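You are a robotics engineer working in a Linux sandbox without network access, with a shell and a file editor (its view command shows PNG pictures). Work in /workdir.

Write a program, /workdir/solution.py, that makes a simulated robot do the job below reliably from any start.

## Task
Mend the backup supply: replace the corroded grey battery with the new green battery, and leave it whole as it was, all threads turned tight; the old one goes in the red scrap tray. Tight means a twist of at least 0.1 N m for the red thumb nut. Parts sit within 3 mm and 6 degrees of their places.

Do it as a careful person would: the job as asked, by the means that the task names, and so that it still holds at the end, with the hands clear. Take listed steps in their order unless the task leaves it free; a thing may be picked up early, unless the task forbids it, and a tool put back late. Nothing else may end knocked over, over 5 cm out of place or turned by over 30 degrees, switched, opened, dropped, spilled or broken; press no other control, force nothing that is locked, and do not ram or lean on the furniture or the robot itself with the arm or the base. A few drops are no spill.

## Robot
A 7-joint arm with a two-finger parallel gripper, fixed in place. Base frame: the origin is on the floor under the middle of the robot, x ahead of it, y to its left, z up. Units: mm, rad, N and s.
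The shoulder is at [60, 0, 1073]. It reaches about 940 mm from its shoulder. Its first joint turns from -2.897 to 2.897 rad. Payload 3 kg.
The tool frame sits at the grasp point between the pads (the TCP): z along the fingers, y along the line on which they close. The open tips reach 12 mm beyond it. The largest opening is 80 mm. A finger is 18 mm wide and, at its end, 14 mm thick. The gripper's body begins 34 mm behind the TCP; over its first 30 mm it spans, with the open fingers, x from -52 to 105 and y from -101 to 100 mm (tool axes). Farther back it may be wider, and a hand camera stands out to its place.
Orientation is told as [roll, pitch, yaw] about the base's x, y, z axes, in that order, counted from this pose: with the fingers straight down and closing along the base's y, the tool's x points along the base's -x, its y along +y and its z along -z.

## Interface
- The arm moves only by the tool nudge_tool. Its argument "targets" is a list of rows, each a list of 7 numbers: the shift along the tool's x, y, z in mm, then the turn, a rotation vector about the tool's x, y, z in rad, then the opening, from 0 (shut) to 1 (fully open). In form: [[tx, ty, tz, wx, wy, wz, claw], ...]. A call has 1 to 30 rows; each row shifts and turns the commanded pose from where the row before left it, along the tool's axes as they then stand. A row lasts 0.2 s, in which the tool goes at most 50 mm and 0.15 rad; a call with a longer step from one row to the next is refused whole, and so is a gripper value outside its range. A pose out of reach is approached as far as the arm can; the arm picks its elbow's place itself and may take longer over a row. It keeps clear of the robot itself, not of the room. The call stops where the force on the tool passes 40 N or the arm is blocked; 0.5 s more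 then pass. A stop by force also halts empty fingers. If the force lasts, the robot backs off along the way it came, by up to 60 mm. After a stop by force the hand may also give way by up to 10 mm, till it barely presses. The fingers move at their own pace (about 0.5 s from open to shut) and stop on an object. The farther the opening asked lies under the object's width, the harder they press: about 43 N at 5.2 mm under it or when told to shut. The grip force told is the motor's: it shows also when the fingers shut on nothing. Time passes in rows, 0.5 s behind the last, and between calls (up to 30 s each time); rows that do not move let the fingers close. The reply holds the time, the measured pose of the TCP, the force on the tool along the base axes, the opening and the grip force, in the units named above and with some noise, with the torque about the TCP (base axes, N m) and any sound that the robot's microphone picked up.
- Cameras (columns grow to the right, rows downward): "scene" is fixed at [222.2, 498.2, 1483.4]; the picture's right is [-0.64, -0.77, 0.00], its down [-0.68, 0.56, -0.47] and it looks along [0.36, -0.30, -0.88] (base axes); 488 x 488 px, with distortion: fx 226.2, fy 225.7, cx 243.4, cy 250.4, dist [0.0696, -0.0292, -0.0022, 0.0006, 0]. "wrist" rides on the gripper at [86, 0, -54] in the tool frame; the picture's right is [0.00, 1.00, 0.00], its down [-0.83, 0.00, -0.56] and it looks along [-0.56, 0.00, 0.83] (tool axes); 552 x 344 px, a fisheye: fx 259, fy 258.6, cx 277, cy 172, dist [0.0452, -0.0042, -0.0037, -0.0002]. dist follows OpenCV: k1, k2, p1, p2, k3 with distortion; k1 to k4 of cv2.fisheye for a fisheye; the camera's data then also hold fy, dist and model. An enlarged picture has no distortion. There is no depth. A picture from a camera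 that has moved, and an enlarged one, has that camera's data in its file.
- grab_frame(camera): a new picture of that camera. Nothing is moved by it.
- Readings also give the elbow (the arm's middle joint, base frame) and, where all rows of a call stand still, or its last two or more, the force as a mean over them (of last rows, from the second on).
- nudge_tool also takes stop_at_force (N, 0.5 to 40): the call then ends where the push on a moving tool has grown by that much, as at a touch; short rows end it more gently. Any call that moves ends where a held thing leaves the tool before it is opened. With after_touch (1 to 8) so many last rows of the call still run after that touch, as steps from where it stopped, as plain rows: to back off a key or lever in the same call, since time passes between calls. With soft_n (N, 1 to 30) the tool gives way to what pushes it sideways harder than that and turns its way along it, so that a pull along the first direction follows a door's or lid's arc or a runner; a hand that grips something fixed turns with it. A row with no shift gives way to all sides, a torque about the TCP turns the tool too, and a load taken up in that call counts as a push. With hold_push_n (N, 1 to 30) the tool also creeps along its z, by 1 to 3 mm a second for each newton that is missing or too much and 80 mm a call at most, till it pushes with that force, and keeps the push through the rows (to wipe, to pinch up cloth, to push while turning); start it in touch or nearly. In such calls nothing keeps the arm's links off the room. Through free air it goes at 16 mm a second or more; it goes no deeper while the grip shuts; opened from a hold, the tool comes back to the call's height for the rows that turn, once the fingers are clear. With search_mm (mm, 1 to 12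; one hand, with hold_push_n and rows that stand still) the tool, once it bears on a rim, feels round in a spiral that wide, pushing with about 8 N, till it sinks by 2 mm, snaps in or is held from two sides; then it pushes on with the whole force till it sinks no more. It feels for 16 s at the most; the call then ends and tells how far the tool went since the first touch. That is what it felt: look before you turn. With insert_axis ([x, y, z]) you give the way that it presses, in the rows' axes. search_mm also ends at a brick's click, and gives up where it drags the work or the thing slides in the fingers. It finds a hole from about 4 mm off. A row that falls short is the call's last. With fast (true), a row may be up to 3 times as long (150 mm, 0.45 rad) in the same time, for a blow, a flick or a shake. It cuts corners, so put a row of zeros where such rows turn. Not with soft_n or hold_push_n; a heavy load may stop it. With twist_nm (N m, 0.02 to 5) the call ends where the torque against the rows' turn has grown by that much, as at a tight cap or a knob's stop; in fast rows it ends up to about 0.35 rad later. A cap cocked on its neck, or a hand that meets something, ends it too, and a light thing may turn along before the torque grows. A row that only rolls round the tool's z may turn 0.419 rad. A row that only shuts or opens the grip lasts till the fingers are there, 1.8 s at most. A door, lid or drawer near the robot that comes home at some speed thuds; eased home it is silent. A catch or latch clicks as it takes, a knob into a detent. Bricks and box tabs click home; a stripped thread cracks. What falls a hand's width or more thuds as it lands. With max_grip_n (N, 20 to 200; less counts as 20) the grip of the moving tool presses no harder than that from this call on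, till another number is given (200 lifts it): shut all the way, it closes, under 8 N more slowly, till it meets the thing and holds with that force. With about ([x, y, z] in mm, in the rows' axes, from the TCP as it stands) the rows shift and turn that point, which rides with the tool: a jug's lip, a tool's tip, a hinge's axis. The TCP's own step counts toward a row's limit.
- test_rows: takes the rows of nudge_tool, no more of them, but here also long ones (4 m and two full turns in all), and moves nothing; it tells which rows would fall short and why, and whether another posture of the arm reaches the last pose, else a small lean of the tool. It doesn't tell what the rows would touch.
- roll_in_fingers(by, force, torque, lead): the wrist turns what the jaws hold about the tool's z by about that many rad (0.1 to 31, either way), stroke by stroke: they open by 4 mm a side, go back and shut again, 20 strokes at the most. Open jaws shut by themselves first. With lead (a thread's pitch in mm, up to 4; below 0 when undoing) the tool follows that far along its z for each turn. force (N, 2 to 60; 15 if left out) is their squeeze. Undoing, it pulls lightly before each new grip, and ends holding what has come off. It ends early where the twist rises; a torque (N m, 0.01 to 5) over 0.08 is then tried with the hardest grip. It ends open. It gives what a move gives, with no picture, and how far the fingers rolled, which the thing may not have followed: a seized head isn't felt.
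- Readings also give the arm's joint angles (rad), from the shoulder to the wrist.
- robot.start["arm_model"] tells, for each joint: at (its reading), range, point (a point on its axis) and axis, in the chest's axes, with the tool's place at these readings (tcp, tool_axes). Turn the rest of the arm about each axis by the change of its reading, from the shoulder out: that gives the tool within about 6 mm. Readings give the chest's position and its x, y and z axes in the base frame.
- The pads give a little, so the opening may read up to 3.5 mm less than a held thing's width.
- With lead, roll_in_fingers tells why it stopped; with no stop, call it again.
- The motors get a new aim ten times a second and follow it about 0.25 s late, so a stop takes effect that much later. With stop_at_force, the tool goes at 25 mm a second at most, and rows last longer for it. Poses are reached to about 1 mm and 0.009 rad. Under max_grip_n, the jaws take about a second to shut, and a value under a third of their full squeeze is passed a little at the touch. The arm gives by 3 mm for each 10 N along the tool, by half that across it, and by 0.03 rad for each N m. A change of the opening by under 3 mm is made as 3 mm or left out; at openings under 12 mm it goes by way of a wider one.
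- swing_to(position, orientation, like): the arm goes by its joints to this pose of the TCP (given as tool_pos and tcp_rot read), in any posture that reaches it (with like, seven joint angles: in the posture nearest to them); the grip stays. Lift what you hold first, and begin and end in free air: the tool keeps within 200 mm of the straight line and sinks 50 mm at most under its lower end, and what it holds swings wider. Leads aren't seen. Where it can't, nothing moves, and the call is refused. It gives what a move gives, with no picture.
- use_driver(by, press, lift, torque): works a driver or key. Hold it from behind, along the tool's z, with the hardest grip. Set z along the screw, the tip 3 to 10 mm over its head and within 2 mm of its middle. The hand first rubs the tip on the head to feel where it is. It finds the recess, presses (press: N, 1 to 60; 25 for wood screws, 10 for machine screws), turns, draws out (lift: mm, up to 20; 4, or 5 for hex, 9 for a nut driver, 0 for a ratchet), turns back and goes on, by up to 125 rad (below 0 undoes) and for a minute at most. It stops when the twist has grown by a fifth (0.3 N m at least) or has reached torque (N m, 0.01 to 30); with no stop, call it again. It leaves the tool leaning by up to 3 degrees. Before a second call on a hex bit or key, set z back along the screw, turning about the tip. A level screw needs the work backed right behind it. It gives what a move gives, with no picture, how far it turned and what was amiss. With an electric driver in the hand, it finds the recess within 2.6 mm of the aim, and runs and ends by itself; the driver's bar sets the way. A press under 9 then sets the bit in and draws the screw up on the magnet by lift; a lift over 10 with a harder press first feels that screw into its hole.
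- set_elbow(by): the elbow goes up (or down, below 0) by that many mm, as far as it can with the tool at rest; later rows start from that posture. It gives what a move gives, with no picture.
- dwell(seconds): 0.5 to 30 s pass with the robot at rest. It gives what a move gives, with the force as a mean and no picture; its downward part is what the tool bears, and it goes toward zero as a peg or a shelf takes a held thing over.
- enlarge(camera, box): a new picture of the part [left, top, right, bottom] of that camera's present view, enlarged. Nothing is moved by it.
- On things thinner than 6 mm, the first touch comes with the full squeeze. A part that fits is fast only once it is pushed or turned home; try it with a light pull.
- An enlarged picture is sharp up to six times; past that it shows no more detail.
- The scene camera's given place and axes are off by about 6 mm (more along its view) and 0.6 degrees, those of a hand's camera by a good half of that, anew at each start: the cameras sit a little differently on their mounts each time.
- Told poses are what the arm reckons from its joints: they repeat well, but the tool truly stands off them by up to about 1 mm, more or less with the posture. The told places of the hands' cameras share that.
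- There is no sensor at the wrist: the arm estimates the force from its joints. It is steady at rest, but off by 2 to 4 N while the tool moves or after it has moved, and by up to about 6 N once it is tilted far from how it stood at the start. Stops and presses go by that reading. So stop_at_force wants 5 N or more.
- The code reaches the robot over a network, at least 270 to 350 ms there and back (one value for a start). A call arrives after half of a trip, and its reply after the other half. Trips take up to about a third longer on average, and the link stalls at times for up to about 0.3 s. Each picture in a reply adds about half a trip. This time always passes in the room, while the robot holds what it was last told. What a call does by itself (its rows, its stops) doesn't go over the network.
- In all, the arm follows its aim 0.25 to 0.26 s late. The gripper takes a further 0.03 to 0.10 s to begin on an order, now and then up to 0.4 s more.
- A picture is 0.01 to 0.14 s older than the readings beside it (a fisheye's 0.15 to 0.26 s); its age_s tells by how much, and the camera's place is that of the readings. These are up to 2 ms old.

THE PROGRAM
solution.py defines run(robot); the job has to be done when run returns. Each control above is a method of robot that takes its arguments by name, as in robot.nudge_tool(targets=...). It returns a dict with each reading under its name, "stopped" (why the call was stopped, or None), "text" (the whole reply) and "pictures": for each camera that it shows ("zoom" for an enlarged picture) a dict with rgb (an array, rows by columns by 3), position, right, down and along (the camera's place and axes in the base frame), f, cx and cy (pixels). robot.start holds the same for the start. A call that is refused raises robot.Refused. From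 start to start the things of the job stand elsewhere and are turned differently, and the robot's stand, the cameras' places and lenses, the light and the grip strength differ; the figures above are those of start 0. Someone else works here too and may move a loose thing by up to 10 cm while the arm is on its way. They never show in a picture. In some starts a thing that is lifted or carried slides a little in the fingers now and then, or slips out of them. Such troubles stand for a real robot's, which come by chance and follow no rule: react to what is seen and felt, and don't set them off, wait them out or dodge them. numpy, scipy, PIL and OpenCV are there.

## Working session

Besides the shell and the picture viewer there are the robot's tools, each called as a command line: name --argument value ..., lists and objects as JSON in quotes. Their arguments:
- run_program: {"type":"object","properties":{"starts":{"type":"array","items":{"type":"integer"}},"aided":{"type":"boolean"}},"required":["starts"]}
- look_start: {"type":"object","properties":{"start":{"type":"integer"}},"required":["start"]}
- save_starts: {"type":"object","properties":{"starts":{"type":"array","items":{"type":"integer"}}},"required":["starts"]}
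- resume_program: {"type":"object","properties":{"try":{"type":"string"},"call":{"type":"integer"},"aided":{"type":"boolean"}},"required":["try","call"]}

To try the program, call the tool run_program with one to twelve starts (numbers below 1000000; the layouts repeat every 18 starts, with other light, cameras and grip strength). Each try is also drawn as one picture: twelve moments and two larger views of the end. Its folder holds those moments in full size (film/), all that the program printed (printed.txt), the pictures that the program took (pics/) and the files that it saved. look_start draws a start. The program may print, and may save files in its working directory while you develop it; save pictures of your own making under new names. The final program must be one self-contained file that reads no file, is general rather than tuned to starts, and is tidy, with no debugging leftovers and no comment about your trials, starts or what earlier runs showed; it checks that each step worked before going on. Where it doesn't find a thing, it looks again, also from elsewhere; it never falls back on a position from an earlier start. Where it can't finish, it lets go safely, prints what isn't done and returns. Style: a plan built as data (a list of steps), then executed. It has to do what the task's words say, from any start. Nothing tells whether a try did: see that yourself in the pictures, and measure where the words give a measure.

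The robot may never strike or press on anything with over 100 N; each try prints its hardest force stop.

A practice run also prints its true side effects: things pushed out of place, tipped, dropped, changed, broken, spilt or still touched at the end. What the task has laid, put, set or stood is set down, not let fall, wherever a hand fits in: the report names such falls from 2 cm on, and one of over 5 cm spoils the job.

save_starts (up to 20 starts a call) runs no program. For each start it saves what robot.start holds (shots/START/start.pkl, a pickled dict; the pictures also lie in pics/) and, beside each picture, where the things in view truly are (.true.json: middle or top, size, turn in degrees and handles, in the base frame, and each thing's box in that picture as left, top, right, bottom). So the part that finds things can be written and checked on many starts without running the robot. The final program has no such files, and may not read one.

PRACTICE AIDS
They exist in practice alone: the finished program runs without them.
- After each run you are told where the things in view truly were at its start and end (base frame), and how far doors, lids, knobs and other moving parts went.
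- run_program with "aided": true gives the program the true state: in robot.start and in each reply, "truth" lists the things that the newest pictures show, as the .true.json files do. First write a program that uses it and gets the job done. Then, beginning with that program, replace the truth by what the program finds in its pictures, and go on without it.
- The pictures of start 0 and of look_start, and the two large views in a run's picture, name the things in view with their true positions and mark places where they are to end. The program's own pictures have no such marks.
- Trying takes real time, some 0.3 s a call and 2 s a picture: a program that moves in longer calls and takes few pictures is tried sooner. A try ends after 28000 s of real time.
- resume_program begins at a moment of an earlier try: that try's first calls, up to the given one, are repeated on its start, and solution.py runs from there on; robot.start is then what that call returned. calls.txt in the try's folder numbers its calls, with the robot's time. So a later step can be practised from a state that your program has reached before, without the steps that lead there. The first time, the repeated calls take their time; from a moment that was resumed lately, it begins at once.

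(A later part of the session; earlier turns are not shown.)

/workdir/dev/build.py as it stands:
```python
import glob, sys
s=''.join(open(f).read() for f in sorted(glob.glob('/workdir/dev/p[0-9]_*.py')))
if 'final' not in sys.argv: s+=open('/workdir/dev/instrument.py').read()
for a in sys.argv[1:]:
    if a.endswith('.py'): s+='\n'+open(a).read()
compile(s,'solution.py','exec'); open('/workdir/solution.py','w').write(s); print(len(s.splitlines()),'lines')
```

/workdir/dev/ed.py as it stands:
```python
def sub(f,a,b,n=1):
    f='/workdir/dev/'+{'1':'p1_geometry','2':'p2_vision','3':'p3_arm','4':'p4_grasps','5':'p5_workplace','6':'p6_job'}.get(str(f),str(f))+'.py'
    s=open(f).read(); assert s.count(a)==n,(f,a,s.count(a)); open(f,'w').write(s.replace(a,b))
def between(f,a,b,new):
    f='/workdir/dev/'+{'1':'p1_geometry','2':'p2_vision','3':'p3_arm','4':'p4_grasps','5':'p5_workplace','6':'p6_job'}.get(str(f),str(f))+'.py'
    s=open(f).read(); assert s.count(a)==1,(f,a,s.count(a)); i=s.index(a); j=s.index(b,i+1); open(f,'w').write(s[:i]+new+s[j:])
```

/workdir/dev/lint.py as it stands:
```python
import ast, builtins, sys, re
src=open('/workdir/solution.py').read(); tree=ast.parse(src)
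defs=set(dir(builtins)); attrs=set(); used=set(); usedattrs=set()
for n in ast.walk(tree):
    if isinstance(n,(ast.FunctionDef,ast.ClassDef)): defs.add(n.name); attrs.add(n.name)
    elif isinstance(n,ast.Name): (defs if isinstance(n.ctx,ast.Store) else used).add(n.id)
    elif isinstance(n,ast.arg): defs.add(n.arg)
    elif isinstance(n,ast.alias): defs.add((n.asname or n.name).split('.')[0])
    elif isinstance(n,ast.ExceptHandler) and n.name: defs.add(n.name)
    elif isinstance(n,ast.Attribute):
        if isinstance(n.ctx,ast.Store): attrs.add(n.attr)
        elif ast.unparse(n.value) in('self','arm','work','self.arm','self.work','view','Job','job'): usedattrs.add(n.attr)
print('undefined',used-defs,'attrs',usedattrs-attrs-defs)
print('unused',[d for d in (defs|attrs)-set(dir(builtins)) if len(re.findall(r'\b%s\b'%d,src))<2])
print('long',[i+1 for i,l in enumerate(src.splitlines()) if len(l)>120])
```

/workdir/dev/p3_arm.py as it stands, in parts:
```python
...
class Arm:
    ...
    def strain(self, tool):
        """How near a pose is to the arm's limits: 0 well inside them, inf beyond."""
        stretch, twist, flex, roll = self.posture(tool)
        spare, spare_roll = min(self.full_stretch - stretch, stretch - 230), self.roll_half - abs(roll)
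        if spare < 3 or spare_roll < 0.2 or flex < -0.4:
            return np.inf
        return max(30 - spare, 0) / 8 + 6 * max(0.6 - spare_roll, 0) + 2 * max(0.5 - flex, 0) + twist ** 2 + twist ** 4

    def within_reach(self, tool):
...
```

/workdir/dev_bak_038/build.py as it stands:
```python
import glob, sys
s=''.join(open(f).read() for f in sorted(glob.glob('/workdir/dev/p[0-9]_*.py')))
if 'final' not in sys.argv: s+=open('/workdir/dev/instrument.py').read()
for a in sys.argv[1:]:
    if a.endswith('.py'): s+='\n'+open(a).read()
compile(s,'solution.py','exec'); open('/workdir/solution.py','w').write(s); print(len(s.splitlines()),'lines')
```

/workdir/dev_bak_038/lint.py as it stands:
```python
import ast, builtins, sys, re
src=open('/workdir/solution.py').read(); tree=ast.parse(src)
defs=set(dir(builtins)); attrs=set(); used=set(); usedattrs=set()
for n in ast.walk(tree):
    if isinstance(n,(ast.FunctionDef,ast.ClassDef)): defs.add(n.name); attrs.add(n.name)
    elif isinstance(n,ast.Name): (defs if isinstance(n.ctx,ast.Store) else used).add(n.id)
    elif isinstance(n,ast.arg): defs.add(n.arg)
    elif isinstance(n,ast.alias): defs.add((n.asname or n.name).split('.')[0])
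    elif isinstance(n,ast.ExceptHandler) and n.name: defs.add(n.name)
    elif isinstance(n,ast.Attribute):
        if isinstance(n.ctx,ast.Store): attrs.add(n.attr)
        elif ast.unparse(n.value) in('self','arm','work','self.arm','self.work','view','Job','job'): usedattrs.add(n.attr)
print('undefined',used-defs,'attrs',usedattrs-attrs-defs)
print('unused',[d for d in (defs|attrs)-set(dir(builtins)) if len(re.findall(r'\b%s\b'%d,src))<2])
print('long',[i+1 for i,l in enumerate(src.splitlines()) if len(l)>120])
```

```bash
cd /workdir; cp dev_bak_038/p3_arm.py dev/p3_arm.py; cp dev_bak_038/p5_workplace.py dev/p5_workplace.py; python3 - <<'E'
exec(open('/workdir/dev/ed.py').read())
sub(3,'''        return max(30 - spare, 0) / 8 + 6 * max(0.6 - spare_roll, 0) + 2 * max(0.5 - flex, 0) + twist ** 2 + twist ** 4
''','''        wrist = 2 * max(0.5 - flex, 0) + 3 * (flex < 0) + twist ** 2 + twist ** 4  # bent back, it may flip over
        return max(30 - spare, 0) / 8 + 6 * max(0.6 - spare_roll, 0) + wrist
''')
E
python3 dev/ev.py 38 83 | grep -v "^ *#[0-9]* p[0-9]* .* q \(0.9\|1.0\)" | cut -c1-190 | head -120
```

```text
== find the supply (call 0, t 0)
    mount [-1.0 -0.8 -1.5|0.4 0.3 0.3] supply [457.0 454.9 740.0|0.0 0.0 -75.3] err -1.0 -0.1 0.5 yaw -0.3 tilt 0
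== find the new battery (call 17, t 31.7)
== find the scrap tray (call 21, t 42.0)
   #23 p7 tray 12.0 q 0.81 [784.3 317.5 740.0|0.0 0.0 -45.2] err -0.7 -0.5 0.3 yaw -0.2 tilt 0
== undo the thumb nut and set it aside (call 23, t 48.0)
    grasp nut [0.0 0.0 15.0|0.0 0.0 60.0] w18 posture [501.1   -0.     0.62   1.87] (0.1s)
   #26 p8 supply 4.0 q 0.88 [457.2 454.5 740.0|-0.0 0.0 -75.4] err -0.8 -0.5 0.5 yaw -0.4 tilt 0
   #28 p9 supply 4.0 q 0.87 [457.2 454.8 740.2|-0.0 0.1 -75.4] err -0.8 -0.2 0.7 yaw -0.4 tilt 0
    parking nut [640.0 480.0 740.0|0.0 0.0 150.0] room 110 (1.3s)
>>  DROP nut at [582.0 463.0 872.1|-0.3 -0.0 171.6] in supply [23.5 122.8 131.9|-0.3 0.0 -113.0]
   #37 nudge {n: 10 o: 31} -> [616.2 473.1 887.0] [-0.005 0.004 -2.464] F[0.8 1.5 -2.2] w30.6  {heard: thud}
>>  Tried to undo the thumb nut and set it aside, but the part has slipped out of the fingers.
    spot nut True [564.8 441.1 749.0|174.6 90.0 93.0] (17.2s)
== undo the thumb nut and set it aside (call 44, t 249.1)
    grasp nut [-8.8 1.9 7.5|90.0 -0.0 -102.0] w15 posture [625.78   0.13   0.92  -1.91] (0.6s)
    parking nut [663.8 446.5 749.0|120.0 90.0 0.0] room 91 (10.1s)
    #56 p13 held nut seen True sups 91 tool in part [-8.5 1.2 7.5|90.0 0.0 -102.0] err -0.5 0.4 -0.5 yaw -0.2 tilt 90
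   #58 nudge {saf: 6.0 n: 13 o: 0} -> [661.1 439.4 757.3] [-0.002 -0.213 2.617] F[0.0 -0.1 0.0] w14.5 TOUCH
    landed -0.25 over
== lift off the cover (call 62, t 318.7)
    grasp cover [-3.0 0.0 62.0|0.0 0.0 180.0] w16 posture [534.94   0.     0.68  -0.15] (0.1s)
>>  DROP cover at [449.0 483.8 867.3|0.1 0.2 -75.2] in supply [-29.8 -0.1 127.3|0.1 0.2 -0.0]
>>  Tried to lift off the cover, but the part has slipped out of the fingers.
   #77 p17 cover 8.563949706058605 q 0.85 [449.8 484.0 787.4|0.2 0.5 -74.9] err -0.3 -0.3 -0.1 yaw 0.1 tilt 0
== lift off the cover (call 77, t 343.8)
    grasp cover [-3.0 0.0 62.0|0.0 0.0 180.0] w16 posture [533.08   0.01   0.66  -0.16] (0.0s)
   #80 p18 cover 4.0 q 0.89 [449.4 484.1 788.2|-0.0 -0.1 -75.2] err -0.6 0.2 0.7 yaw -0.2 tilt 0
   #82 p19 cover 4.0 q 0.87 [449.5 483.8 787.9|0.3 -0.2 -75.1] err -0.7 -0.1 0.4 yaw -0.1 tilt 0
    parking cover [220.0 560.0 740.0|0.0 0.0 -90.0] room 140 (0.1s)
    #88 p20 held cover seen True sups 83/83/83/85 tool in part [-2.8 0.6 62.0|-0.0 0.1 -180.0] err -0.6 1.0 -0.0 yaw 0.2 tilt 1
   #91 nudge {saf: 6.0 n: 13 o: 0} -> [221.3 562.3 801.3] [0.005 0.0 1.564] F[-1.2 1.9 0.2] w15.6 TOUCH
    landed -0.72 over
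   #95 p21 cover 4.0 q 0.87 [220.3 559.1 740.0|0.0 -0.0 -90.4] err -0.7 0.1 0.5 yaw -0.4 tilt 0
== pull out the link (call 95, t 380.6)
    grasp link [0.0 0.0 39.0|0.0 0.0 90.0] w18 posture [560.04  -0.     0.68   1.47] (0.1s)
   #106 nudge {n: 12 o: 0} -> [439.0 524.1 843.1] [0.002 0.002 0.257] F[0.2 0.5 -2.3] w17.2  {heard: pop}
    parking link [600.0 220.0 740.0|0.0 -0.0 -120.0] room 113 (2.1s)
    #110 p24 held link seen True sups 89 tool in part [-0.4 -0.2 39.2|0.0 -0.1 89.9] err 0.3 0.0 -0.6 yaw 0.3 tilt 1
   #111 nudge {saf: 8.0 n: 25 o: 0} -> [599.6 219.5 873.9] [0.0 -0.005 -0.52] F[-0.7 1.8 1.1] w0.0 stopped in row 8: the held thing left the tool; the commanded pose is now 
>>  Tried to pull out the link, but the part has slipped out of the fingers.
    spot link True [727.4 242.2 749.0|-129.6 90.0 90.3] (5.1s)
== pull out the link (call 117, t 419.1)
== put the old battery in the scrap tray (call 117, t 419.1)
    grasp old battery [0.0 0.0 46.0|0.0 17.2 180.0] w43 posture [583.19  -0.28   0.93   0.11] (0.3s)
   #123 p27 supply 4.0 q 0.87 [456.9 455.3 740.0|0.0 -0.0 -75.3] err -1.1 0.3 0.5 yaw -0.3 tilt 0
>>  DROP old battery at [588.9 419.6 876.4|-0.4 5.0 -36.3] in supply [68.1 118.6 136.3|-0.4 5.0 38.9]
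   #129 nudge {n: 12 o: 57} -> [638.7 393.5 922.2] [-0.012 0.218 2.723] F[-0.9 0.7 -0.8] w57.0  {heard: thud}
>>  Tried to put the old battery in the scrap tray, but the part has slipped out of the fingers.
   #133 p28 old battery 12.0 q 0.76 [663.1 496.9 788.6|-178.4 1.4 115.2] 
    spot old battery True [663.1 496.9 788.6|-178.4 1.4 115.2] (21.1s)
== put the old battery in the scrap tray (call 133, t 459.1)
    grasp old battery [-8.5 -0.0 11.3|180.0 30.0 -0.0] w43 posture [690.74   0.59   0.99  -0.97] (0.5s)
   #136 p29 old battery 4.0 q 0.85 [661.9 494.8 790.8|-179.9 -0.2 115.6] 
   #138 p30 old battery 5.265001143118304 q 0.79 [478.0 531.5 740.2|-3.6 3.1 -71.8] 
    spot old battery False [661.9 494.8 790.8|-179.9 -0.2 115.6] (16.2s)
   #142 p31 old battery 4.0 q 0.83 [664.0 495.5 788.9|-178.1 -1.7 116.6] 
    grasp old battery [-3.5 -0.0 9.4|180.0 12.0 -0.0] w43 posture [696.16   0.28   1.01  -0.76] (0.4s)
   #147 p33 old battery 4.0 q 0.80 [661.7 495.5 791.2|-180.0 -0.0 115.3] 
   #151 nudge {n: 9 o: 0} -> [663.4 491.8 858.0] [0.0 -0.202 2.012] F[-0.8 0.5 -1.0] w0.0 stopped in row 5: the held thing left the tool; the commanded pose is now the measu
>>  Tried to put the old battery in the scrap tray, but the part has slipped out of the fingers.
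   #155 p34 old battery 4.0 q 0.85 [663.8 500.6 790.1|-179.9 1.1 115.1] err -0.0 1.0 -2.2 yaw -179.9 tilt 180
== put the old battery in the scrap tray (call 155, t 544.1)
    grasp old battery [-8.5 -0.0 11.3|180.0 30.0 -0.0] w43 posture [689.04   0.61   0.96  -0.99] (0.4s)
   #158 p35 old battery 4.0 q 0.88 [664.1 498.6 791.9|180.0 -0.0 114.9] err 0.0 -0.4 -0.4 yaw 179.9 tilt 180
   #160 p36 old battery 4.0 q 0.52 [665.4 500.3 792.6|-180.0 -0.0 112.5] err 1.4 1.2 0.3 yaw 177.5 tilt 180
    spot old battery True [665.4 500.3 792.6|-180.0 -0.0 112.5] (16.3s)
    parking old battery [526.9 242.8 788.5|60.0 90.0 0.0] room 95 (9.8s)
    #167 p37 held old battery seen True sups 96 tool in part [-8.8 0.4 10.9|179.9 30.2 -0.1] err -0.5 0.4 -0.4 yaw 108.5 tilt 90
   #170 nudge {saf: 6.0 n: 13 o: 0} -> [532.3 233.1 796.9] [-0.007 1.047 2.093] F[-0.6 2.3 -4.9] w43.0 TOUCH
    landed -0.38 over
   #174 p38 old battery 4.0 q 0.85 [527.8 240.6 785.4|-173.0 89.5 126.2] err 0.6 -1.3 -2.8 yaw 6.2 tilt 90
    grasp old battery [-10.0 -0.0 39.8|0.0 -36.0 -0.0] w43 posture [524.13   0.94   1.19   1.3 ] (0.2s)
   #178 p39 old battery 4.0 q 0.82 [527.3 240.1 788.3|-154.3 90.0 145.3] err 0.2 -1.8 0.3 yaw 25.3 tilt 90
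   #180 p40 old battery 4.0 q 0.72 [527.7 239.6 788.1|-60.3 90.0 -120.7] err 0.7 -2.2 0.1 yaw 119.3 tilt 90
    #188 p41 held old battery seen True sups 59/70/65/70 tool in part [-10.6 -0.6 40.9|-0.4 -36.4 0.6] err 0.1 -0.1 0.9 yaw 179.4 tilt 1
   #188 p41 tray 4.0 q 0.81 [785.0 317.3 739.7|-0.0 -0.0 -44.9] err -1.0 -0.7 -0.0 yaw 0.1 tilt 0
   #191 nudge {saf: 6.0 n: 12 o: 0} -> [785.9 306.9 785.6] [-0.007 -0.63 1.586] F[-1.7 1.2 -4.5] w43.0 TOUCH
    landed 0.97 over
   #197 p42 tray 4.0 q 0.79 [784.8 317.6 739.9|0.0 0.0 -44.9] err -1.2 -0.4 0.2 yaw 0.1 tilt 0
   #198 p43 old battery 12.0 q 0.75 [784.4 315.9 796.4|-180.0 0.0 90.7] err -1.7 -1.1 0.1 yaw 179.7 tilt 0
    spot old battery True [785.5 316.5 743.9|0.0 0.0 -89.7] (30.0s)
== put the new battery in (call 198, t 673.2)
    grasp new battery [0.0 0.0 46.0|0.0 22.9 180.0] w43 posture [686.38   0.49   0.83   2.46] (0.1s)
>>  DROP new battery at [469.2 595.4 888.2|0.2 19.4 -155.9] in supply [-132.4 47.6 148.2|0.2 19.4 -80.6]
>>  Tried to put the new battery in, but the part has slipped out of the fingers.
   #212 p46 new battery 5.265001143118304 q 0.75 [454.0 712.7 789.7|178.5 1.1 -164.2] err -0.6 -0.5 -2.5 yaw -1.2 tilt 180
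    spot new battery True [454.0 712.7 789.7|178.5 1.1 -164.2] (28.9s)
== put the new battery in (call 212, t 735.5)
    grasp new battery [6.9 0.0 10.5|180.0 24.0 180.0] w43 posture [678.15  -0.52   0.61   2.01] (0.5s)
   #216 p47 new battery 4.0 q 0.89 [455.7 713.3 789.3|179.7 0.7 -163.3] err 0.9 -0.5 -3.0 yaw -0.3 tilt 180
   #218 p48 new battery 5.265001143118304 q 0.75 [454.6 712.5 791.8|-180.0 -0.0 -164.3] err -0.4 -1.6 -0.5 yaw -1.3 tilt 180
    parking new battery [66.3 700.0 788.5|0.0 -90.0 0.0] room 113 (5.8s)
   #226 nudge {n: 20 o: 0} -> [104.1 701.3 933.1] [0.065 0.948 0.064] F[2.4 0.4 -0.2] w0.0 stopped in row 16: the held thing left the tool; the commanded pose is now the mea
>>  Tried to put the new battery in, but the part has slipped out of the fingers.
   #231 p49 new battery 12.0 q 0.76 [76.9 821.9 792.3|-168.7 0.2 -62.3] err -0.5 1.4 -3.5 yaw 179.7 tilt 168
    spot new battery True [76.9 821.9 792.3|-168.7 0.2 -62.3] (20.3s)
== put the new battery in (call 231, t 813.8)
    grasp new battery [6.9 0.0 10.5|180.0 24.0 180.0] w43 posture [662.4    0.13   0.32   0.12] (0.3s)
   #234 p50 new battery 4.0 q 0.83 [76.7 821.8 794.0|-168.5 -0.8 -62.4] err -0.4 0.9 -1.8 yaw 179.6 tilt 168
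   #236 p51 new battery 4.0 q 0.67 [77.5 821.8 794.3|-168.7 0.6 -62.7] err -0.0 1.5 -1.5 yaw 179.3 tilt 168
    spot new battery True [77.5 821.8 794.3|-168.7 0.6 -62.7] (12.8s)
    parking new battery [13.7 660.0 788.5|180.0 -90.0 0.0] room 113 (4.5s)
   #241 nudge {n: 25 o: 0} -> [25.5 663.9 929.8] [-0.071 1.126 3.07] F[-1.0 0.8 -2.6] w0.0 stopped in row 23: the held thing left the tool; the commanded pose is now the mea
>>  Tried to put the new battery in, but the part has slipped out of the fingers.
   #245 p52 new battery 12.0 q 0.88 [-37.6 746.5 761.5|90.0 -0.0 132.1] err -0.1 0.2 0.5 yaw -179.9 tilt 90
    spot new battery True [-37.6 746.5 761.5|90.0 -0.0 132.1] (5.2s)
== put the new battery in (call 245, t 890.3)
    grasp new battery [-2.9 13.7 26.0|-90.0 -0.0 12.0] w52 posture [654.25   0.2    0.65  -0.02] (0.3s)
   #250 p54 new battery 4.0 q 0.87 [-38.4 747.8 761.1|90.0 -0.0 131.8] err -0.8 1.3 0.0 yaw 179.8 tilt 90
    parking new battery [66.8 537.2 788.5|-60.0 90.0 0.0] room 78 (3.6s)
    #259 p55 held new battery seen True sups 60/78/78/77 tool in part [-2.8 12.9 25.7|-90.0 0.0 12.0] err -0.1 1.3 -1.8 yaw 97.6 tilt 90
   #262 nudge {saf: 6.0 n: 12 o: 0} -> [68.8 565.8 789.5] [0.0 1.361 2.618] F[-1.0 1.6 -7.9] w52.1 TOUCH
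    landed -1.81 over
    grasp new battery [-37.6 0.0 37.4|0.0 48.0 -180.0] w43 posture [628.97   0.26   1.54  -2.06] (0.3s)
   #271 p57 new battery 12.0 q 0.89 [68.3 536.6 788.6|104.3 -90.0 136.8] err 0.9 0.6 0.6 yaw -56.2 tilt 90
    spot new battery True [68.3 536.6 788.6|104.3 -90.0 136.8] (14.8s)
    grasp new battery [40.5 -0.0 32.9|0.0 66.0 0.0] w43 posture [561.88   0.18   1.11  -2.05] (0.3s)
   #274 p58 new battery 4.0 q 0.88 [67.1 536.9 788.6|65.6 -90.0 174.5] err 0.2 0.7 0.6 yaw -18.5 tilt 90
    parking new battery [40.0 659.9 740.0|0.0 0.0 180.0] room 133 (2.6s)
```

View /workdir/runs/038_start83/film.png

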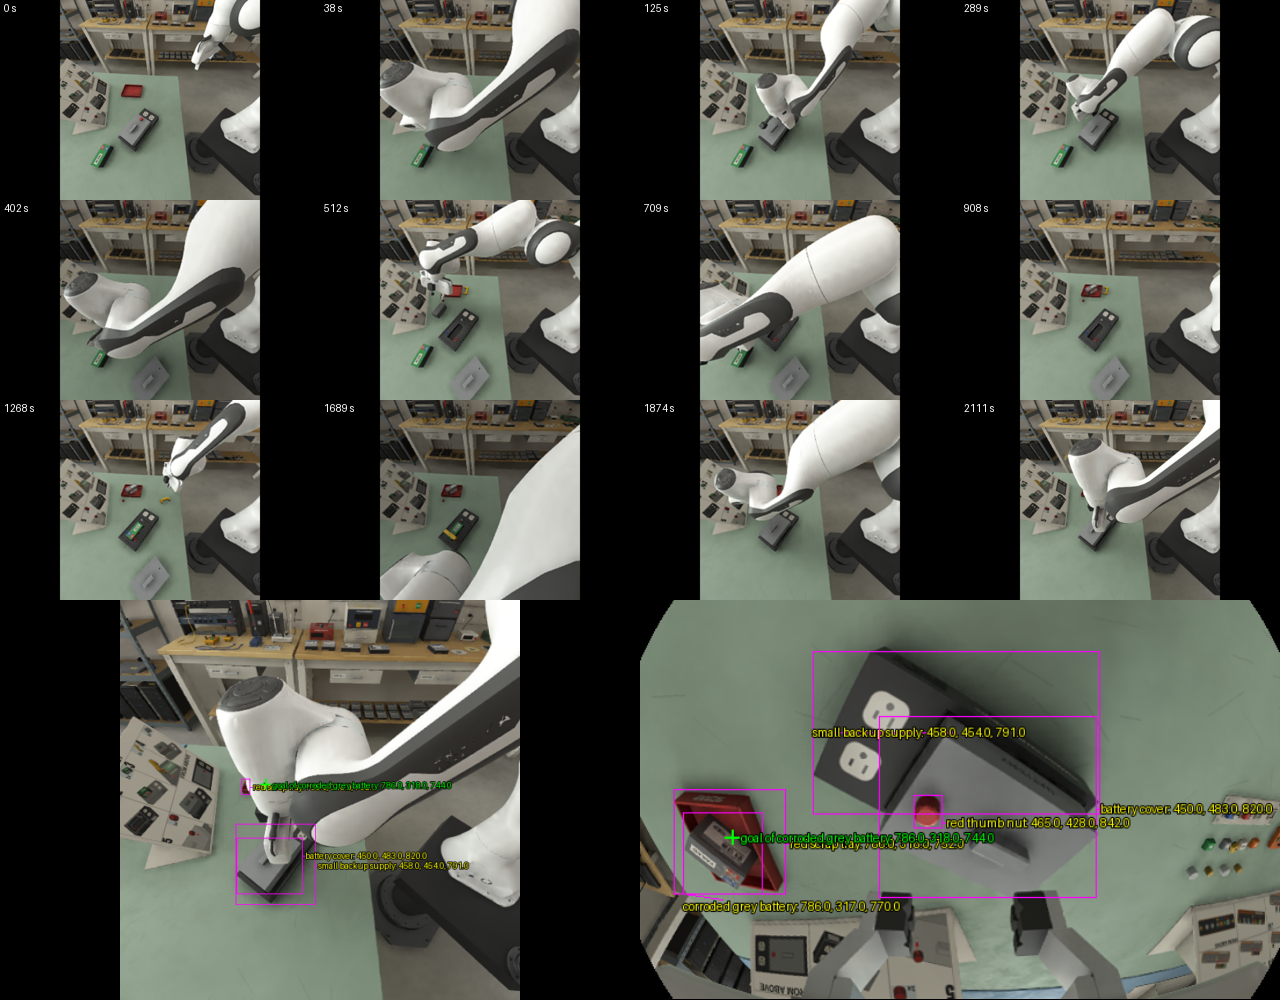

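```bash
cd /workdir; grep -n "40 N\|passed\|force on" runs/038_start83/log.txt | cut -c1-400; python3 dev/ev.py 38 83 274 612 | grep -v "^ *#[0-9]* p[0-9]* .* q \(0.[89]\|1.0\)" | cut -c1-170 | head -90
```

```text
2681:  #565 t1860.0 nudge {'n': 1, 'sum': [-0.0, 0.0, 0.0, -0.0, -0.0, 0.0], 'o': 0} -> [738.6, 429.4, 755.0] [0.002, 0.632, -2.894] F[-1.9, 1.6, -0.8] M[-0.16, -0.25, -0.16] w16.9 j357 [-0.25, -0.41, -2.3] stopped in row 1: the force on the tool passed its limit at 40 N (the readings are from after the stop); the commanded pose is now the measured one {'mean force': [-5.97, -2.09, 6.1], 'stops so
2682:  #566 t1863.1 nudge {'n': 12, 'sum': [9.45, 0.03, -12.91, 0.0, -0.0, 0.0], 'o': 0} -> [739.8, 429.9, 771.0] [0.002, 0.632, -2.894] F[-2.0, -0.2, -2.9] M[0.01, -0.36, -0.08] w16.9 j357 [-0.23, -0.42, -2.31]  {'stops so far': '1, the hardest at 40 N'}
2683:  #567 t1865.7 nudge {'n': 9, 'sum': [68.58, 0.19, -93.67, 0.0, -0.0, 0.0], 'o': 0} -> [739.2, 429.5, 887.2] [0.002, 0.632, -2.894] F[-1.3, 0.6, -2.4] M[-0.02, -0.24, -0.14] w16.9 j357 [-0.15, -0.45, -2.37]  {'stops so far': '1, the hardest at 40 N'}
2685:  #568 t1873.8 nudge {'n': 13, 'sum': [-87.71, -21.55, -51.45, -0.37, -0.18, 0.68], 'o': 0} -> [637.2, 462.1, 889.6] [-0.003, 0.438, 2.616] F[-0.3, 0.8, -1.3] M[0.0, -0.31, -0.08] w16.8 j357 [-0.34, -0.26, -1.66]  {'stops so far': '1, the hardest at 40 N'}
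2689:  #571 t1881.2 nudge {'stop_at_force': 8.0, 'n': 25, 'sum': [-52.39, 0.48, 111.23, -0.0, 0.01, -0.0], 'o': 0} -> [637.2, 462.0, 766.2] [0.0, 0.447, 2.618] F[-0.5, 0.0, -1.2] M[-0.08, -0.13, 0.29] w16.8 j357 [-0.34, -0.26, -1.59]  {'stops so far': '1, the hardest at 40 N'}
2690:  #572 t1882.2 nudge {'n': 1, 'sum': [0.55, 0.06, -0.1, -0.0, -0.0, -0.0], 'o': 0} -> [637.3, 462.1, 766.3] [-0.002, 0.447, 2.618] F[-0.6, 0.0, -1.1] M[-0.12, -0.11, 0.28] w16.8 j357 [-0.34, -0.26, -1.59]  {'stops so far': '1, the hardest at 40 N'}
2691:  #573 t1883.2 nudge {'n': 1, 'sum': [0.5, 0.16, -0.06, -0.0, -0.0, -0.0], 'o': 0} -> [638.4, 461.2, 766.1] [-0.002, 0.447, 2.618] F[-1.1, 0.0, -1.8] M[-0.22, -0.13, 0.23] w16.8 j357 [-0.34, -0.26, -1.59]  {'stops so far': '1, the hardest at 40 N'}
2692:  #574 t1884.1 nudge {'n': 1, 'sum': [-0.2, 0.02, -0.53, -0.0, -0.0, -0.0], 'o': 0} -> [638.2, 461.3, 767.0] [-0.002, 0.447, 2.618] F[-0.8, -0.4, -2.1] M[-0.14, -0.12, 0.16] w16.8 j357 [-0.34, -0.26, -1.59]  {'stops so far': '1, the hardest at 40 N'}
2693:  #575 t1887.0 nudge {'stop_at_force': 6.0, 'n': 13, 'sum': [-8.42, 0.02, 16.21, -0.0, 0.0, 0.0], 'o': 0} -> [637.6, 461.7, 757.4] [-0.002, 0.447, 2.618] F[-1.0, -0.2, -0.7] M[0.09, -0.2, 0.2] w16.8 j357 [-0.33, -0.26, -1.58] TOUCH {'stops so far': '1, the hardest at 40 N'}
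2695:  #576 t1888.2 nudge {'n': 1, 'sum': [0.0, 0.0, 0.0, 0.0, 0.0, 0.0], 'o': 35} -> [637.6, 461.7, 757.4] [-0.002, 0.447, 2.618] F[-0.7, -0.1, -1.1] M[0.08, -0.2, 0.2] w34.8 j357 [-0.33, -0.26, -1.58]  {'mean force': [-0.78, -0.14, -1.15], 'stops so far': '1, the hardest at 40 N'}
2696:  #577 t1889.8 nudge {'n': 4, 'sum': [-0.0, 0.0, -45.0, -0.0, -0.0, 0.0], 'o': 35} -> [621.0, 471.1, 798.0] [-0.002, 0.447, 2.618] F[0.2, 0.5, -1.8] M[0.17, -0.13, -0.15] w34.8 j357 [-0.33, -0.28, -1.57]  {'stops so far': '1, the hardest at 40 N'}
2697:  #578 t1892.0 nudge {'n': 7, 'sum': [38.1, -0.16, -79.48, -0.0, -0.0, 0.0], 'o': 35} -> [619.7, 472.1, 885.9] [0.0, 0.447, 2.618] F[0.1, 0.8, -3.0] M[-0.08, -0.25, 0.05] w34.8 j357 [-0.33, -0.3, -1.61]  {'stops so far': '1, the hardest at 40 N'}
2702:  #581 t1898.0 nudge {'n': 18, 'sum': [12.33, -7.01, -4.73, -0.14, -0.15, 1.44], 'o': 35} -> [630.1, 465.6, 896.0] [-0.227, 0.03, 1.171] F[0.5, 0.9, -0.7] M[-0.24, -0.09, 0.04] w34.8 j357 [-0.47, 0.14, -0.51]  {'stops so far': '1, the hardest at 40 N'}
2703:  #582 t1902.4 nudge {'n': 18, 'sum': [-5.05, -8.02, 13.24, -0.17, 0.12, 1.44], 'o': 35} -> [640.8, 459.2, 884.1] [0.004, -0.004, -0.269] F[0.3, 0.6, -0.2] M[-0.17, -0.08, 0.13] w34.8 j357 [-0.58, 0.52, 0.69]  {'stops so far': '1, the hardest at 40 N'}
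2705:  #584 t1905.4 nudge {'n': 1, 'sum': [-0.0, -0.0, 0.0, 0.0, -0.0, 0.0], 'o': 38} -> [640.9, 459.1, 884.3] [0.0, -0.004, -0.27] F[1.5, 1.1, -1.0] M[-0.15, 0.06, 0.17] w37.8 j357 [-0.29, 0.25, 0.82]  {'mean force': [1.48, 1.15, -1.0], 'stops so far': '1, the hardest at 40 N'}
2708:  #586 t1910.8 nudge {'stop_at_force': 8.0, 'n': 21, 'sum': [0.79, -0.33, 101.31, -0.0, 0.0, -0.0], 'o': 38} -> [641.0, 459.1, 783.0] [0.0, -0.004, -0.27] F[-0.6, 1.5, -0.1] M[-0.23, -0.24, 0.2] w37.8 j357 [-0.25, 0.27, 0.81]  {'stops so far': '1, the hardest at 40 N'}
2711:  #588 t1914.1 nudge {'stop_at_force': 8.0, 'n': 10, 'sum': [0.67, -0.18, 28.0, 0.0, 0.0, -0.0], 'o': 38} -> [639.8, 459.2, 755.0] [0.0, -0.003, -0.262] F[-0.4, 0.8, 0.4] M[-0.01, -0.24, 0.09] w37.8 j357 [-0.23, 0.27, 0.8]  {'stops so far': '1, the hardest at 40 N'}
2712:  #589 t1915.1 nudge {'n': 1, 'sum': [-0.34, 0.02, -0.0, -0.0, 0.0, -0.0], 'o': 38} -> [639.8, 459.3, 755.2] [0.0, -0.003, -0.262] F[-0.4, 0.8, 0.4] M[0.0, -0.23, 0.07] w37.8 j357 [-0.24, 0.27, 0.8]  {'stops so far': '1, the hardest at 40 N'}
2713:  #590 t1916.1 nudge {'n': 1, 'sum': [-0.36, -0.03, 0.12, -0.0, 0.0, -0.0], 'o': 38} -> [639.8, 459.3, 755.2] [0.0, -0.003, -0.262] F[-0.5, 0.8, 0.5] M[0.0, -0.25, 0.09] w37.8 j357 [-0.24, 0.27, 0.8]  {'stops so far': '1, the hardest at 40 N'}
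2714:  #591 t1917.1 nudge {'n': 1, 'sum': [-0.36, -0.03, 0.12, -0.0, 0.0, -0.0], 'o': 38} -> [640.7, 458.4, 755.2] [0.0, -0.003, -0.262] F[-0.5, 1.0, 0.1] M[-0.05, -0.23, 0.06] w37.8 j357 [-0.24, 0.27, 0.8]  {'stops so far': '1, the hardest at 40 N'}
2715:  #592 t1918.2 nudge {'n': 1, 'sum': [0.0, 0.0, 0.0, -0.0, -0.0, 0.0], 'o': 0} -> [641.2, 459.2, 755.1] [0.004, 0.005, -0.262] F[-0.7, 0.8, 0.6] M[0.09, -0.29, 0.03] w16.9 j357 [-0.23, 0.28, 0.8]  {'mean force': [-0.77, 0.79, 0.47], 'stops so far': '1, the hardest at 40 N'}
2716:  #593 t1921.4 nudge {'n': 12, 'sum': [0.08, 0.06, -16.0, 0.0, -0.0, -0.0], 'o': 0} -> [641.2, 458.6, 770.9] [0.004, 0.005, -0.262] F[-0.4, -0.1, -2.5] M[-0.17, -0.23, 0.04] w16.9 j357 [-0.23, 0.27, 0.8]  {'stops so far': '1, the hardest at 40 N'}
2717:  #594 t1924.0 nudge {'n': 9, 'sum': [0.58, 0.47, -116.37, 0.0, -0.0, -0.0], 'o': 0} -> [640.4, 459.9, 887.9] [-0.002, 0.007, -0.262] F[-0.1, 0.5, -1.6] M[-0.09, -0.01, -0.02] w16.9 j357 [-0.26, 0.22, 0.82]  {'stops so far': '1, the hardest at 40 N'}
2718:  #595 t1926.4 nudge {'n': 8, 'sum': [161.82, -76.57, 1.21, -0.0, -0.01, 0.0], 'o': 0} -> [464.8, 427.4, 886.5] [0.001, -0.003, -0.262] F[-0.4, -0.2, -1.6] M[0.19, -0.28, 0.08] w16.8 j357 [-0.26, 0.15, 0.98]  {'stops so far': '1, the hardest at 40 N'}
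2722:  #597 t1928.6 nudge {'stop_at_force': 8.0, 'n': 4, 'sum': [0.39, 0.69, 16.5, -0.0, 0.0, 0.0], 'o': 0} -> [464.9, 428.3, 869.7] [0.0, -0.003, -0.263] F[0.2, 1.4, -1.1] M[-0.14, 0.03, 0.11] w16.8 j357 [-0.25, 0.16, 0.97]  {'stops so far': '1, the hardest at 40 N'}
2726:  #599 t1930.4 nudge {'stop_at_force': 8.0, 'n': 2, 'sum': [0.31, -0.01, 8.55, -0.0, 0.0, 0.0], 'o': 0} -> [464.9, 428.3, 861.2] [0.0, -0.004, -0.272] F[-0.1, 0.3, -0.6] M[-0.04, -0.15, 0.23] w16.8 j357 [-0.25, 0.17, 0.97]  {'stops so far': '1, the hardest at 40 N'}
2727:  #600 t1932.4 nudge {'stop_at_force': 5.0, 'n': 15, 'sum': [0.35, -0.03, 21.05, -0.0, 0.0, -0.01], 'o': 0} -> [464.9, 428.5, 855.0] [0.003, -0.005, -0.27] F[-0.4, -0.4, 0.2] M[0.02, -0.19, 0.28] w16.8 j357 [-0.24, 0.18, 0.97] TOUCH {'stops so far': '1, the hardest at 40 N'}
2729:  #601 t1934.4 nudge {'hold_push_n': 4, 'soft_n': 3, 'n': 6, 'sum': [0.0, 0.0, 0.0, 0.0, 0.0, -0.0], 'o': 0} -> [464.8, 428.5, 855.0] [0.002, -0.005, -0.27] F[-1.3, -1.5, 4.3] M[-0.1, -0.18, 0.27] w16.8 j357 [-0.24, 0.17, 0.97]  {'mean force': [-1.28, -1.55, 3.87], 'stops so far': '1, the hardest at 40 N'}
2730:  #602 t1993.2 roll_ {'by': 31, 'lead': 1.0, 'force': 20} -> [464.4, 429.1, 853.0] [0.002, -0.011, -1.504] F[0.2, 0.8, -0.8] M[-0.23, 0.08, 0.12] w28.1 j357 [-0.51, 0.38, 2.07]  {'mean force': [0.16, 0.39, -1.27], 'stops so far': '1, the hardest at 40 N', 'fingers rolled': 16.93, 'strokes': 6}
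2731:  #603 t2060.5 roll_ {'by': 16.07, 'lead': 1.0, 'force': 20} -> [464.4, 428.7, 851.4] [-0.018, 0.016, 1.264] F[-0.2, -0.2, -1.7] M[-0.22, -0.19, 0.1] w28.1 j357 [0.07, -0.09, -0.38]  {'mean force': [-0.12, -0.11, -1.69], 'stops so far': '1, the hardest at 40 N', 'fingers rolled': 16.074, 'strokes': 7}
2732:  #604 t2086.8 roll_ {'by': 12, 'lead': 1.0, 'force': 60, 'torque': 0.25} -> [464.8, 428.5, 851.0] [-0.016, -0.002, 0.518] F[-0.9, 1.0, -1.0] M[-0.01, -0.3, -0.09] w27.8 j357 [-0.06, 0.02, 0.29] the twist at the wrist rose to the torque asked for {'mean force': [-0.87, 0.99, -1.1], 'stops so far': '1, the hardest at 40 N', 'fingers rolled': 4.643, 'strokes': 4}
2733:  #605 t2098.4 roll_ {'by': 2, 'lead': 1.0, 'force': 60, 'torque': 0.25} -> [465.2, 428.3, 851.1] [-0.007, -0.002, 0.471] F[-0.4, 1.4, -0.7] M[-0.39, -0.32, 0.0] w27.8 j357 [-0.06, 0.03, 0.32] the twist at the wrist rose to the torque asked for {'mean force': [-0.43, 1.32, -0.59], 'stops so far': '1, the hardest at 40 N', 'fingers rolled': 0.035, 'strokes': 2}
2734:  #606 t2099.6 nudge {'n': 1, 'sum': [0.0, 0.0, 0.0, 0.0, 0.0, -0.0], 'o': 36} -> [465.2, 428.3, 851.1] [-0.007, -0.002, 0.471] F[-0.4, 1.3, -0.6] M[-0.38, -0.3, 0.0] w35.8 j357 [-0.06, 0.03, 0.32]  {'mean force': [-0.42, 1.33, -0.61], 'stops so far': '1, the hardest at 40 N'}
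2735:  #607 t2101.2 nudge {'n': 4, 'sum': [0.0, 0.0, -45.0, -0.0, 0.0, 0.0], 'o': 36} -> [464.8, 428.5, 895.9] [-0.007, -0.002, 0.471] F[-0.3, 0.7, -2.3] M[-0.08, -0.14, -0.27] w35.8 j357 [-0.06, 0.02, 0.33]  {'stops so far': '1, the hardest at 40 N'}
2740:  #609 t2105.1 nudge {'n': 13, 'sum': [-140.18, -234.75, -63.04, -0.01, 0.0, 0.06], 'o': 36} -> [693.0, 278.2, 960.9] [0.0, 0.002, 0.419] F[-0.3, 0.8, -0.3] M[-0.45, -0.11, -0.1] w35.8 j357 [-0.14, 0.09, -0.05]  {'stops so far': '1, the hardest at 40 N'}
2758:  #612 t2110.5 nudge {'n': 13, 'sum': [138.42, 266.04, 1.11, 0.0, -0.0, -0.43], 'o': 36} -> [423.5, 417.5, 958.9] [-0.003, -0.002, 0.851] F[1.5, -0.6, -1.3] M[0.07, -0.03, 0.07] w35.8 j357 [0.07, -0.02, 0.02]  {'stops so far': '1, the hardest at 40 N'}
    parking new battery [40.0 659.9 740.0|0.0 0.0 180.0] room 133 (2.6s)
   #282 nudge {n: 27 o: 0} -> [18.1 640.4 935.3] [0.358 0.798 -2.759] F[-1.2 0.1 -1.4] w0.0 stopped in row 19: the held thing left the tool; the commanded pose is now the
>>  Tried to put the new battery in, but the part has slipped out of the fingers.
   #286 p60 new battery 12.0 q 0.79 [75.8 527.3 792.5|-180.0 -0.0 -129.4] err -1.2 1.3 0.2 yaw 0.6 tilt 180
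    spot new battery True [75.8 527.3 792.5|-180.0 -0.0 -129.4] (17.2s)
== put the new battery in (call 286, t 1005.6)
    grasp new battery [-3.5 -0.0 9.4|180.0 12.0 -0.0] w43 posture [484.68   0.2    0.66  -1.89] (0.3s)
    parking new battery [13.7 660.0 788.5|-0.0 90.0 0.0] room 113 (3.3s)
    #302 p63 held new battery seen True sups 54/81/80/81 tool in part [-3.7 0.1 11.5|-180.0 11.8 0.2] err -0.1 -0.3 -0.8 yaw -144.6 tilt 90
   #304 nudge {saf: 6.0 n: 12 o: 0} -> [25.2 660.0 791.3] [-0.014 1.366 3.129] F[-2.6 0.2 -5.1] w43.0 TOUCH
    landed -0.86 over
    grasp new battery [-10.0 -0.0 39.8|0.0 -36.0 -0.0] w43 posture [620.3    0.98   1.23   1.54] (0.2s)
   #314 p66 new battery 5.265001143118304 q 0.70 [15.2 660.2 787.8|-174.3 89.2 -174.7] err 0.5 -0.0 -0.5 yaw -174.7 tilt 90
    spot new battery True [15.4 660.0 787.8|-148.8 89.4 -149.3] (20.3s)
    parking new battery [40.0 660.0 740.0|0.0 0.0 -150.0] room 133 (2.2s)
    #323 p67 held new battery seen True sups 0/37/83/83 tool in part [-20.4 0.6 37.6|0.2 -29.3 -0.3] err 0.5 1.3 5.1 yaw 0.2 tilt 1
   #328 nudge {saf: 6.0 n: 13 o: 0} -> [58.5 669.9 780.2] [0.0 -0.517 -2.62] F[2.0 1.0 -0.9] w43.0 TOUCH
    landed 2.64 over
    grasp new battery [0.0 0.0 46.0|0.0 17.2 180.0] w43 posture [608.89   0.32   0.92   1.6 ] (0.1s)
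    #348 p71 held new battery seen True sups 82/89/83/85 tool in part [0.6 0.6 46.9|-0.0 17.1 180.0] err -0.4 0.1 1.0 yaw -0.2 tilt 0
    #350 p72 held new battery seen True sups 89 tool in part [0.9 0.3 46.9|-0.0 17.1 179.9] err -0.7 0.9 0.7 yaw -0.1 tilt 0
   #353 nudge {saf: 7.0 n: 28 o: 0} -> [447.5 492.3 807.2] [-0.002 0.299 1.827] F[-1.0 2.4 -5.1] w43.0 TOUCH
    landed 0.08 over
    in seat [0.0 -0.2 0.1|-0.2 0.5 0.0] sup 99
== plug the link in (call 357, t 1209.6)
    grasp link [-7.8 13.7 34.0|82.0 -0.0 -102.0] w14 posture [600.69   0.41   0.64  -1.52] (0.7s)
    parking link [522.2 129.8 780.0|90.0 0.0 120.0] room 100 (4.8s)
>>  DROP link at [544.9 136.8 907.0|70.7 4.7 123.6] in supply [329.7 4.8 167.3|70.6 4.8 -161.0]
   #371 nudge {n: 13 o: 28} -> [564.4 143.0 928.5] [0.499 1.258 -0.386] F[1.7 0.1 -0.8] w28.2  {heard: thud}
>>  Tried to plug the link in, but the part has slipped out of the fingers.
    spot link True [498.5 180.9 749.0|-55.2 -90.0 -143.4] (3.4s)
== plug the link in (call 376, t 1260.1)
    grasp link [7.8 13.7 34.0|-90.0 0.0 -78.0] w14 posture [413.     0.89   0.19  -0.96] (0.2s)
    parking link [502.2 130.2 780.0|90.0 0.0 60.0] room 92 (6.8s)
    #387 p79 held link seen True sups 75/76/76/76 tool in part [7.2 14.3 33.9|-90.0 0.0 -77.7] err 0.0 0.9 -0.9 yaw -179.9 tilt 90
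   #391 nudge {saf: 6.0 n: 13 o: 0} -> [535.5 120.0 793.8] [-0.019 1.356 1.03] F[2.9 1.0 1.0] w14.1 TOUCH
    landed -0.47 over
    grasp link [0.0 4.0 36.9|0.0 54.0 90.0] w18 posture [515.87   0.4    1.09  -2.01] (0.1s)
    grasp link [0.0 -2.9 38.0|0.0 -36.0 90.0] w18 posture [573.33   0.45   1.47   1.1 ] (0.1s)
    parking link [580.0 160.0 740.0|0.0 0.0 90.0] room 163 (4.1s)
    #415 p84 held link seen True sups 74/72/72/74 tool in part [0.1 -3.4 38.3|-0.0 -36.0 90.0] err -1.2 0.4 -0.5 yaw 0.4 tilt 0
   #417 nudge {saf: 6.0 n: 13 o: 0} -> [583.3 160.3 778.0] [-0.002 -0.628 -3.138] F[1.5 1.8 1.9] w18.0 TOUCH
    landed -0.27 over
    grasp link [0.0 0.0 39.0|0.0 0.0 90.0] w18 posture [465.27  -0.     0.41  -2.06] (0.1s)
    #433 p88 held link seen True sups 50/77/63/68 tool in part [0.0 1.6 40.0|-0.0 0.4 90.0] err 0.1 0.3 -0.9 yaw -0.3 tilt 0
    #435 p89 held link seen True sups 67/72/54/58 tool in part [0.3 1.3 39.9|-0.0 0.5 90.1] err -0.4 0.4 -0.2 yaw -0.3 tilt 1
   #437 nudge {saf: 7.0 n: 14 o: 0} -> [440.5 524.3 828.9] [-0.004 0.013 0.257] F[0.4 1.3 0.8] w17.2 TOUCH
    landed 0.51 over
   #438 nudge {hold_push_n: 30 soft_n: 3 n: 12 o: 0} -> [440.1 524.5 827.6] [0.002 0.003 0.256] F[0.7 -0.6 28.8] w17.2  
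   #439 nudge {hold_push_n: 2 soft_n: 3 n: 10 o: 0} -> [440.1 524.5 827.6] [0.002 0.003 0.256] F[2.4 2.3 1.6] w17.2  
    in seat [-0.1 -0.4 0.3|-0.0 -0.0 0.0] sup 89
== put the cover on (call 443, t 1426.0)
    grasp cover [-3.0 0.0 62.0|0.0 0.0 180.0] w16 posture [500.52  -0.     0.52   0.52] (0.1s)
>>  DROP cover at [423.6 458.6 872.2|0.0 0.0 -77.7] in supply [-12.6 -31.7 132.3|0.0 -0.0 -2.4]
>>  Tried to put the cover on, but the part has slipped out of the fingers.
   #458 p93 cover 12.0 q 0.34 [476.6 395.2 787.8|-0.0 -0.0 14.9] err 263.6 -67.8 47.3 yaw 103.9 tilt 180
    spot cover False [456.5 442.8 787.9|0.0 -0.0 -75.5] (49.5s)
   #460 p94 cover 12.0 q 0.31 [692.8 663.1 740.0|0.0 -0.0 -107.4] err 479.8 200.1 -0.5 yaw -18.4 tilt 180
    spot cover False [456.5 442.8 787.9|0.0 -0.0 -75.5] (39.1s)
   #463 p95 cover 12.0 q 0.29 [676.9 652.7 805.0|180.0 0.0 63.2] err 463.9 189.7 -0.5 yaw 152.2 tilt 180
    spot cover False [456.5 442.8 787.9|0.0 -0.0 -75.5] (37.1s)
   #467 p96 cover 12.0 q 0.25 [416.7 144.9 820.1|-16.2 -72.1 67.3] err 183.9 -342.0 56.7 yaw 156.3 tilt 180
    spot cover False [456.5 442.8 787.9|0.0 -0.0 -75.5] (33.7s)
   #472 p98 cover 8.563949706058605 q 0.73 [213.1 463.1 804.8|-180.0 0.0 90.8] err 0.1 0.0 -0.7 yaw 179.8 tilt 180
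    spot cover True [213.1 463.1 804.8|-180.0 0.0 90.8] (26.1s)
== put the cover on (call 472, t 1612.0)
    grasp cover [1.5 -49.5 9.4|180.0 -30.0 0.0] w3 posture [503.13  -0.11   1.06   0.67] (0.7s)
    parking cover [72.5 680.0 815.0|0.0 -90.0 0.0] room 127 (3.6s)
    #487 p101 held cover seen True sups 25/51/20/25/12/30/17/39 tool in part [0.4 -49.5 7.2|-179.9 -30.5 -0.2] err -1.8 0.4 2.6 yaw 112.4 tilt 90
   #490 nudge {saf: 6.0 n: 13 o: 0} -> [65.3 630.4 817.7] [-0.009 -1.038 -3.13] F[1.9 0.5 1.4] w3.0 TOUCH
    landed 2.30 over
   #494 p102 cover 8.563949706058605 q 0.47 [67.1 684.6 815.4|-70.1 -90.0 71.5] err -8.4 3.8 0.4 yaw 71.5 tilt 90
    spot cover False [72.4 679.9 815.0|0.2 -90.0 0.0] (10.1s)
   #496 p103 cover 8.563949706058605 q 0.72 [75.7 680.3 815.0|-144.6 -90.0 144.4] err 0.2 0.4 -0.0 yaw 144.4 tilt 90
    grasp cover [-5.8 0.0 62.7|0.0 -18.0 180.0] w16 posture [674.5   -1.09   1.6    0.02] (0.1s)
    grasp cover [-10.2 -0.0 62.7|0.0 -18.0 -0.0] w16 posture [670.83  -1.09   1.61   0.01] (0.1s)
    parking cover [40.0 680.0 740.0|0.0 0.0 -150.0] room 149 (0.6s)
    #512 p107 held cover seen True sups 31/46/47/45/3/22/17/16 tool in part [-11.2 0.7 63.8|0.1 -18.1 0.3] err -0.1 0.5 0.0 yaw -0.2 tilt 0
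   #517 nudge {saf: 6.0 n: 13 o: 0} -> [50.8 685.8 804.2] [0.0 -0.316 -2.616] F[1.0 0.1 1.9] w15.6 TOUCH
    landed 0.39 over
   #521 p108 cover 4.0 q 0.71 [40.9 680.4 739.8|0.0 0.0 -150.2] err -0.1 0.4 0.3 yaw -0.2 tilt 0
    grasp cover [-3.0 0.0 62.0|0.0 0.0 180.0] w16 posture [597.45  -0.     0.72   1.86] (0.1s)
   #528 p110 cover 4.0 q 0.78 [41.2 680.2 740.2|-0.0 -0.0 -150.2] err 0.2 0.2 0.7 yaw -0.2 tilt 0
    #538 p111 held cover seen True sups 14/90 tool in part [-3.1 0.3 69.4|-0.1 0.6 -179.9] err -0.2 0.4 -0.1 yaw -0.5 tilt 1
   #546 nudge {saf: 7.0 n: 16 o: 0} -> [449.4 487.8 860.5] [0.002 0.016 1.829] F[-0.3 0.5 -1.3] w15.4 TOUCH
    landed 3.08 over
   #547 nudge {hold_push_n: 9 search_mm: 4 insert_axis: [-0.01599931734207142 -0.0019997426722988846 0.9998700029873047] n: 5 o: 0} -> [448.5 486.2 857.8] [-0.011 0.012 1
   #548 nudge {hold_push_n: 2 soft_n: 3 n: 5 o: 0} -> [448.8 486.3 857.5] [-0.009 0.011 1.829] F[1.2 2.2 -0.3] w15.5  
    in seat [0.1 -0.0 -0.0|0.0 -0.2 -0.1] sup 99
== turn the thumb nut on tight (call 551, t 1816.7)
```

```bash
cd /workdir; python3 dev/build.py final; python3 dev/lint.py; cp solution.py final_v2.py; tail -5 solution.py; cat dev/inside.py | head -40
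```

```text
1724 lines
undefined set() attrs set()
unused []
long []
        if not job.carry_out(step):
            job.give_up()
            print("Not done: " + "; ".join(left.title for left in PLAN[index:]) + ".")
            return
    print("Done: the new battery is in, the supply is closed, and the old battery is in the scrap tray.")
"""Montage of the wrist picture that follows the link's press, for each try of a run."""
import sys, glob, re, json, cv2, numpy as np
tiles=[]
for d in sorted(glob.glob('/workdir/runs/%s_*'%sys.argv[1]),key=lambda d:int(d.split('start')[1])):
    best=None
    for f in sorted(glob.glob(d+'/pics/*_wrist.png')):
        im=cv2.imread(f); b,g,r=im.astype(int).transpose(2,0,1)
        yellow=(r>1.9*b+10)&(g>1.6*b+10)&(r>90)&(g>0.62*r); yellow[230:]=0; yellow[:,:150]=0; yellow[:,400:]=0
        green=(g>1.7*r)&(g>1.35*b)&(g>60)
        n,lab,st,c=cv2.connectedComponentsWithStats(cv2.morphologyEx(yellow.astype(np.uint8),cv2.MORPH_OPEN,np.ones((3,3))))
        if n>1:
            k=1+st[1:,4].argmax(); x,y=c[k].astype(int)
            if st[k,4]>900 and green[max(y-90,0):y+90,max(x-90,0):x+90].sum()>600: best=(f,x,y,im)
    f,x,y,im=best; im=cv2.copyMakeBorder(im,160,160,160,160,0)[y+40:y+280,x:x+320][::-1,::-1].copy()
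    cv2.putText(im,d.split('start')[1]+' #'+f.split('/')[-1][:3],(4,16),0,0.55,(255,255,255),2); tiles.append(im)
while len(tiles)%4: tiles.append(tiles[0]*0)
cv2.imwrite('/workdir/pics/m.png',np.vstack([np.hstack(tiles[i:i+4]) for i in range(0,len(tiles),4)]))
```

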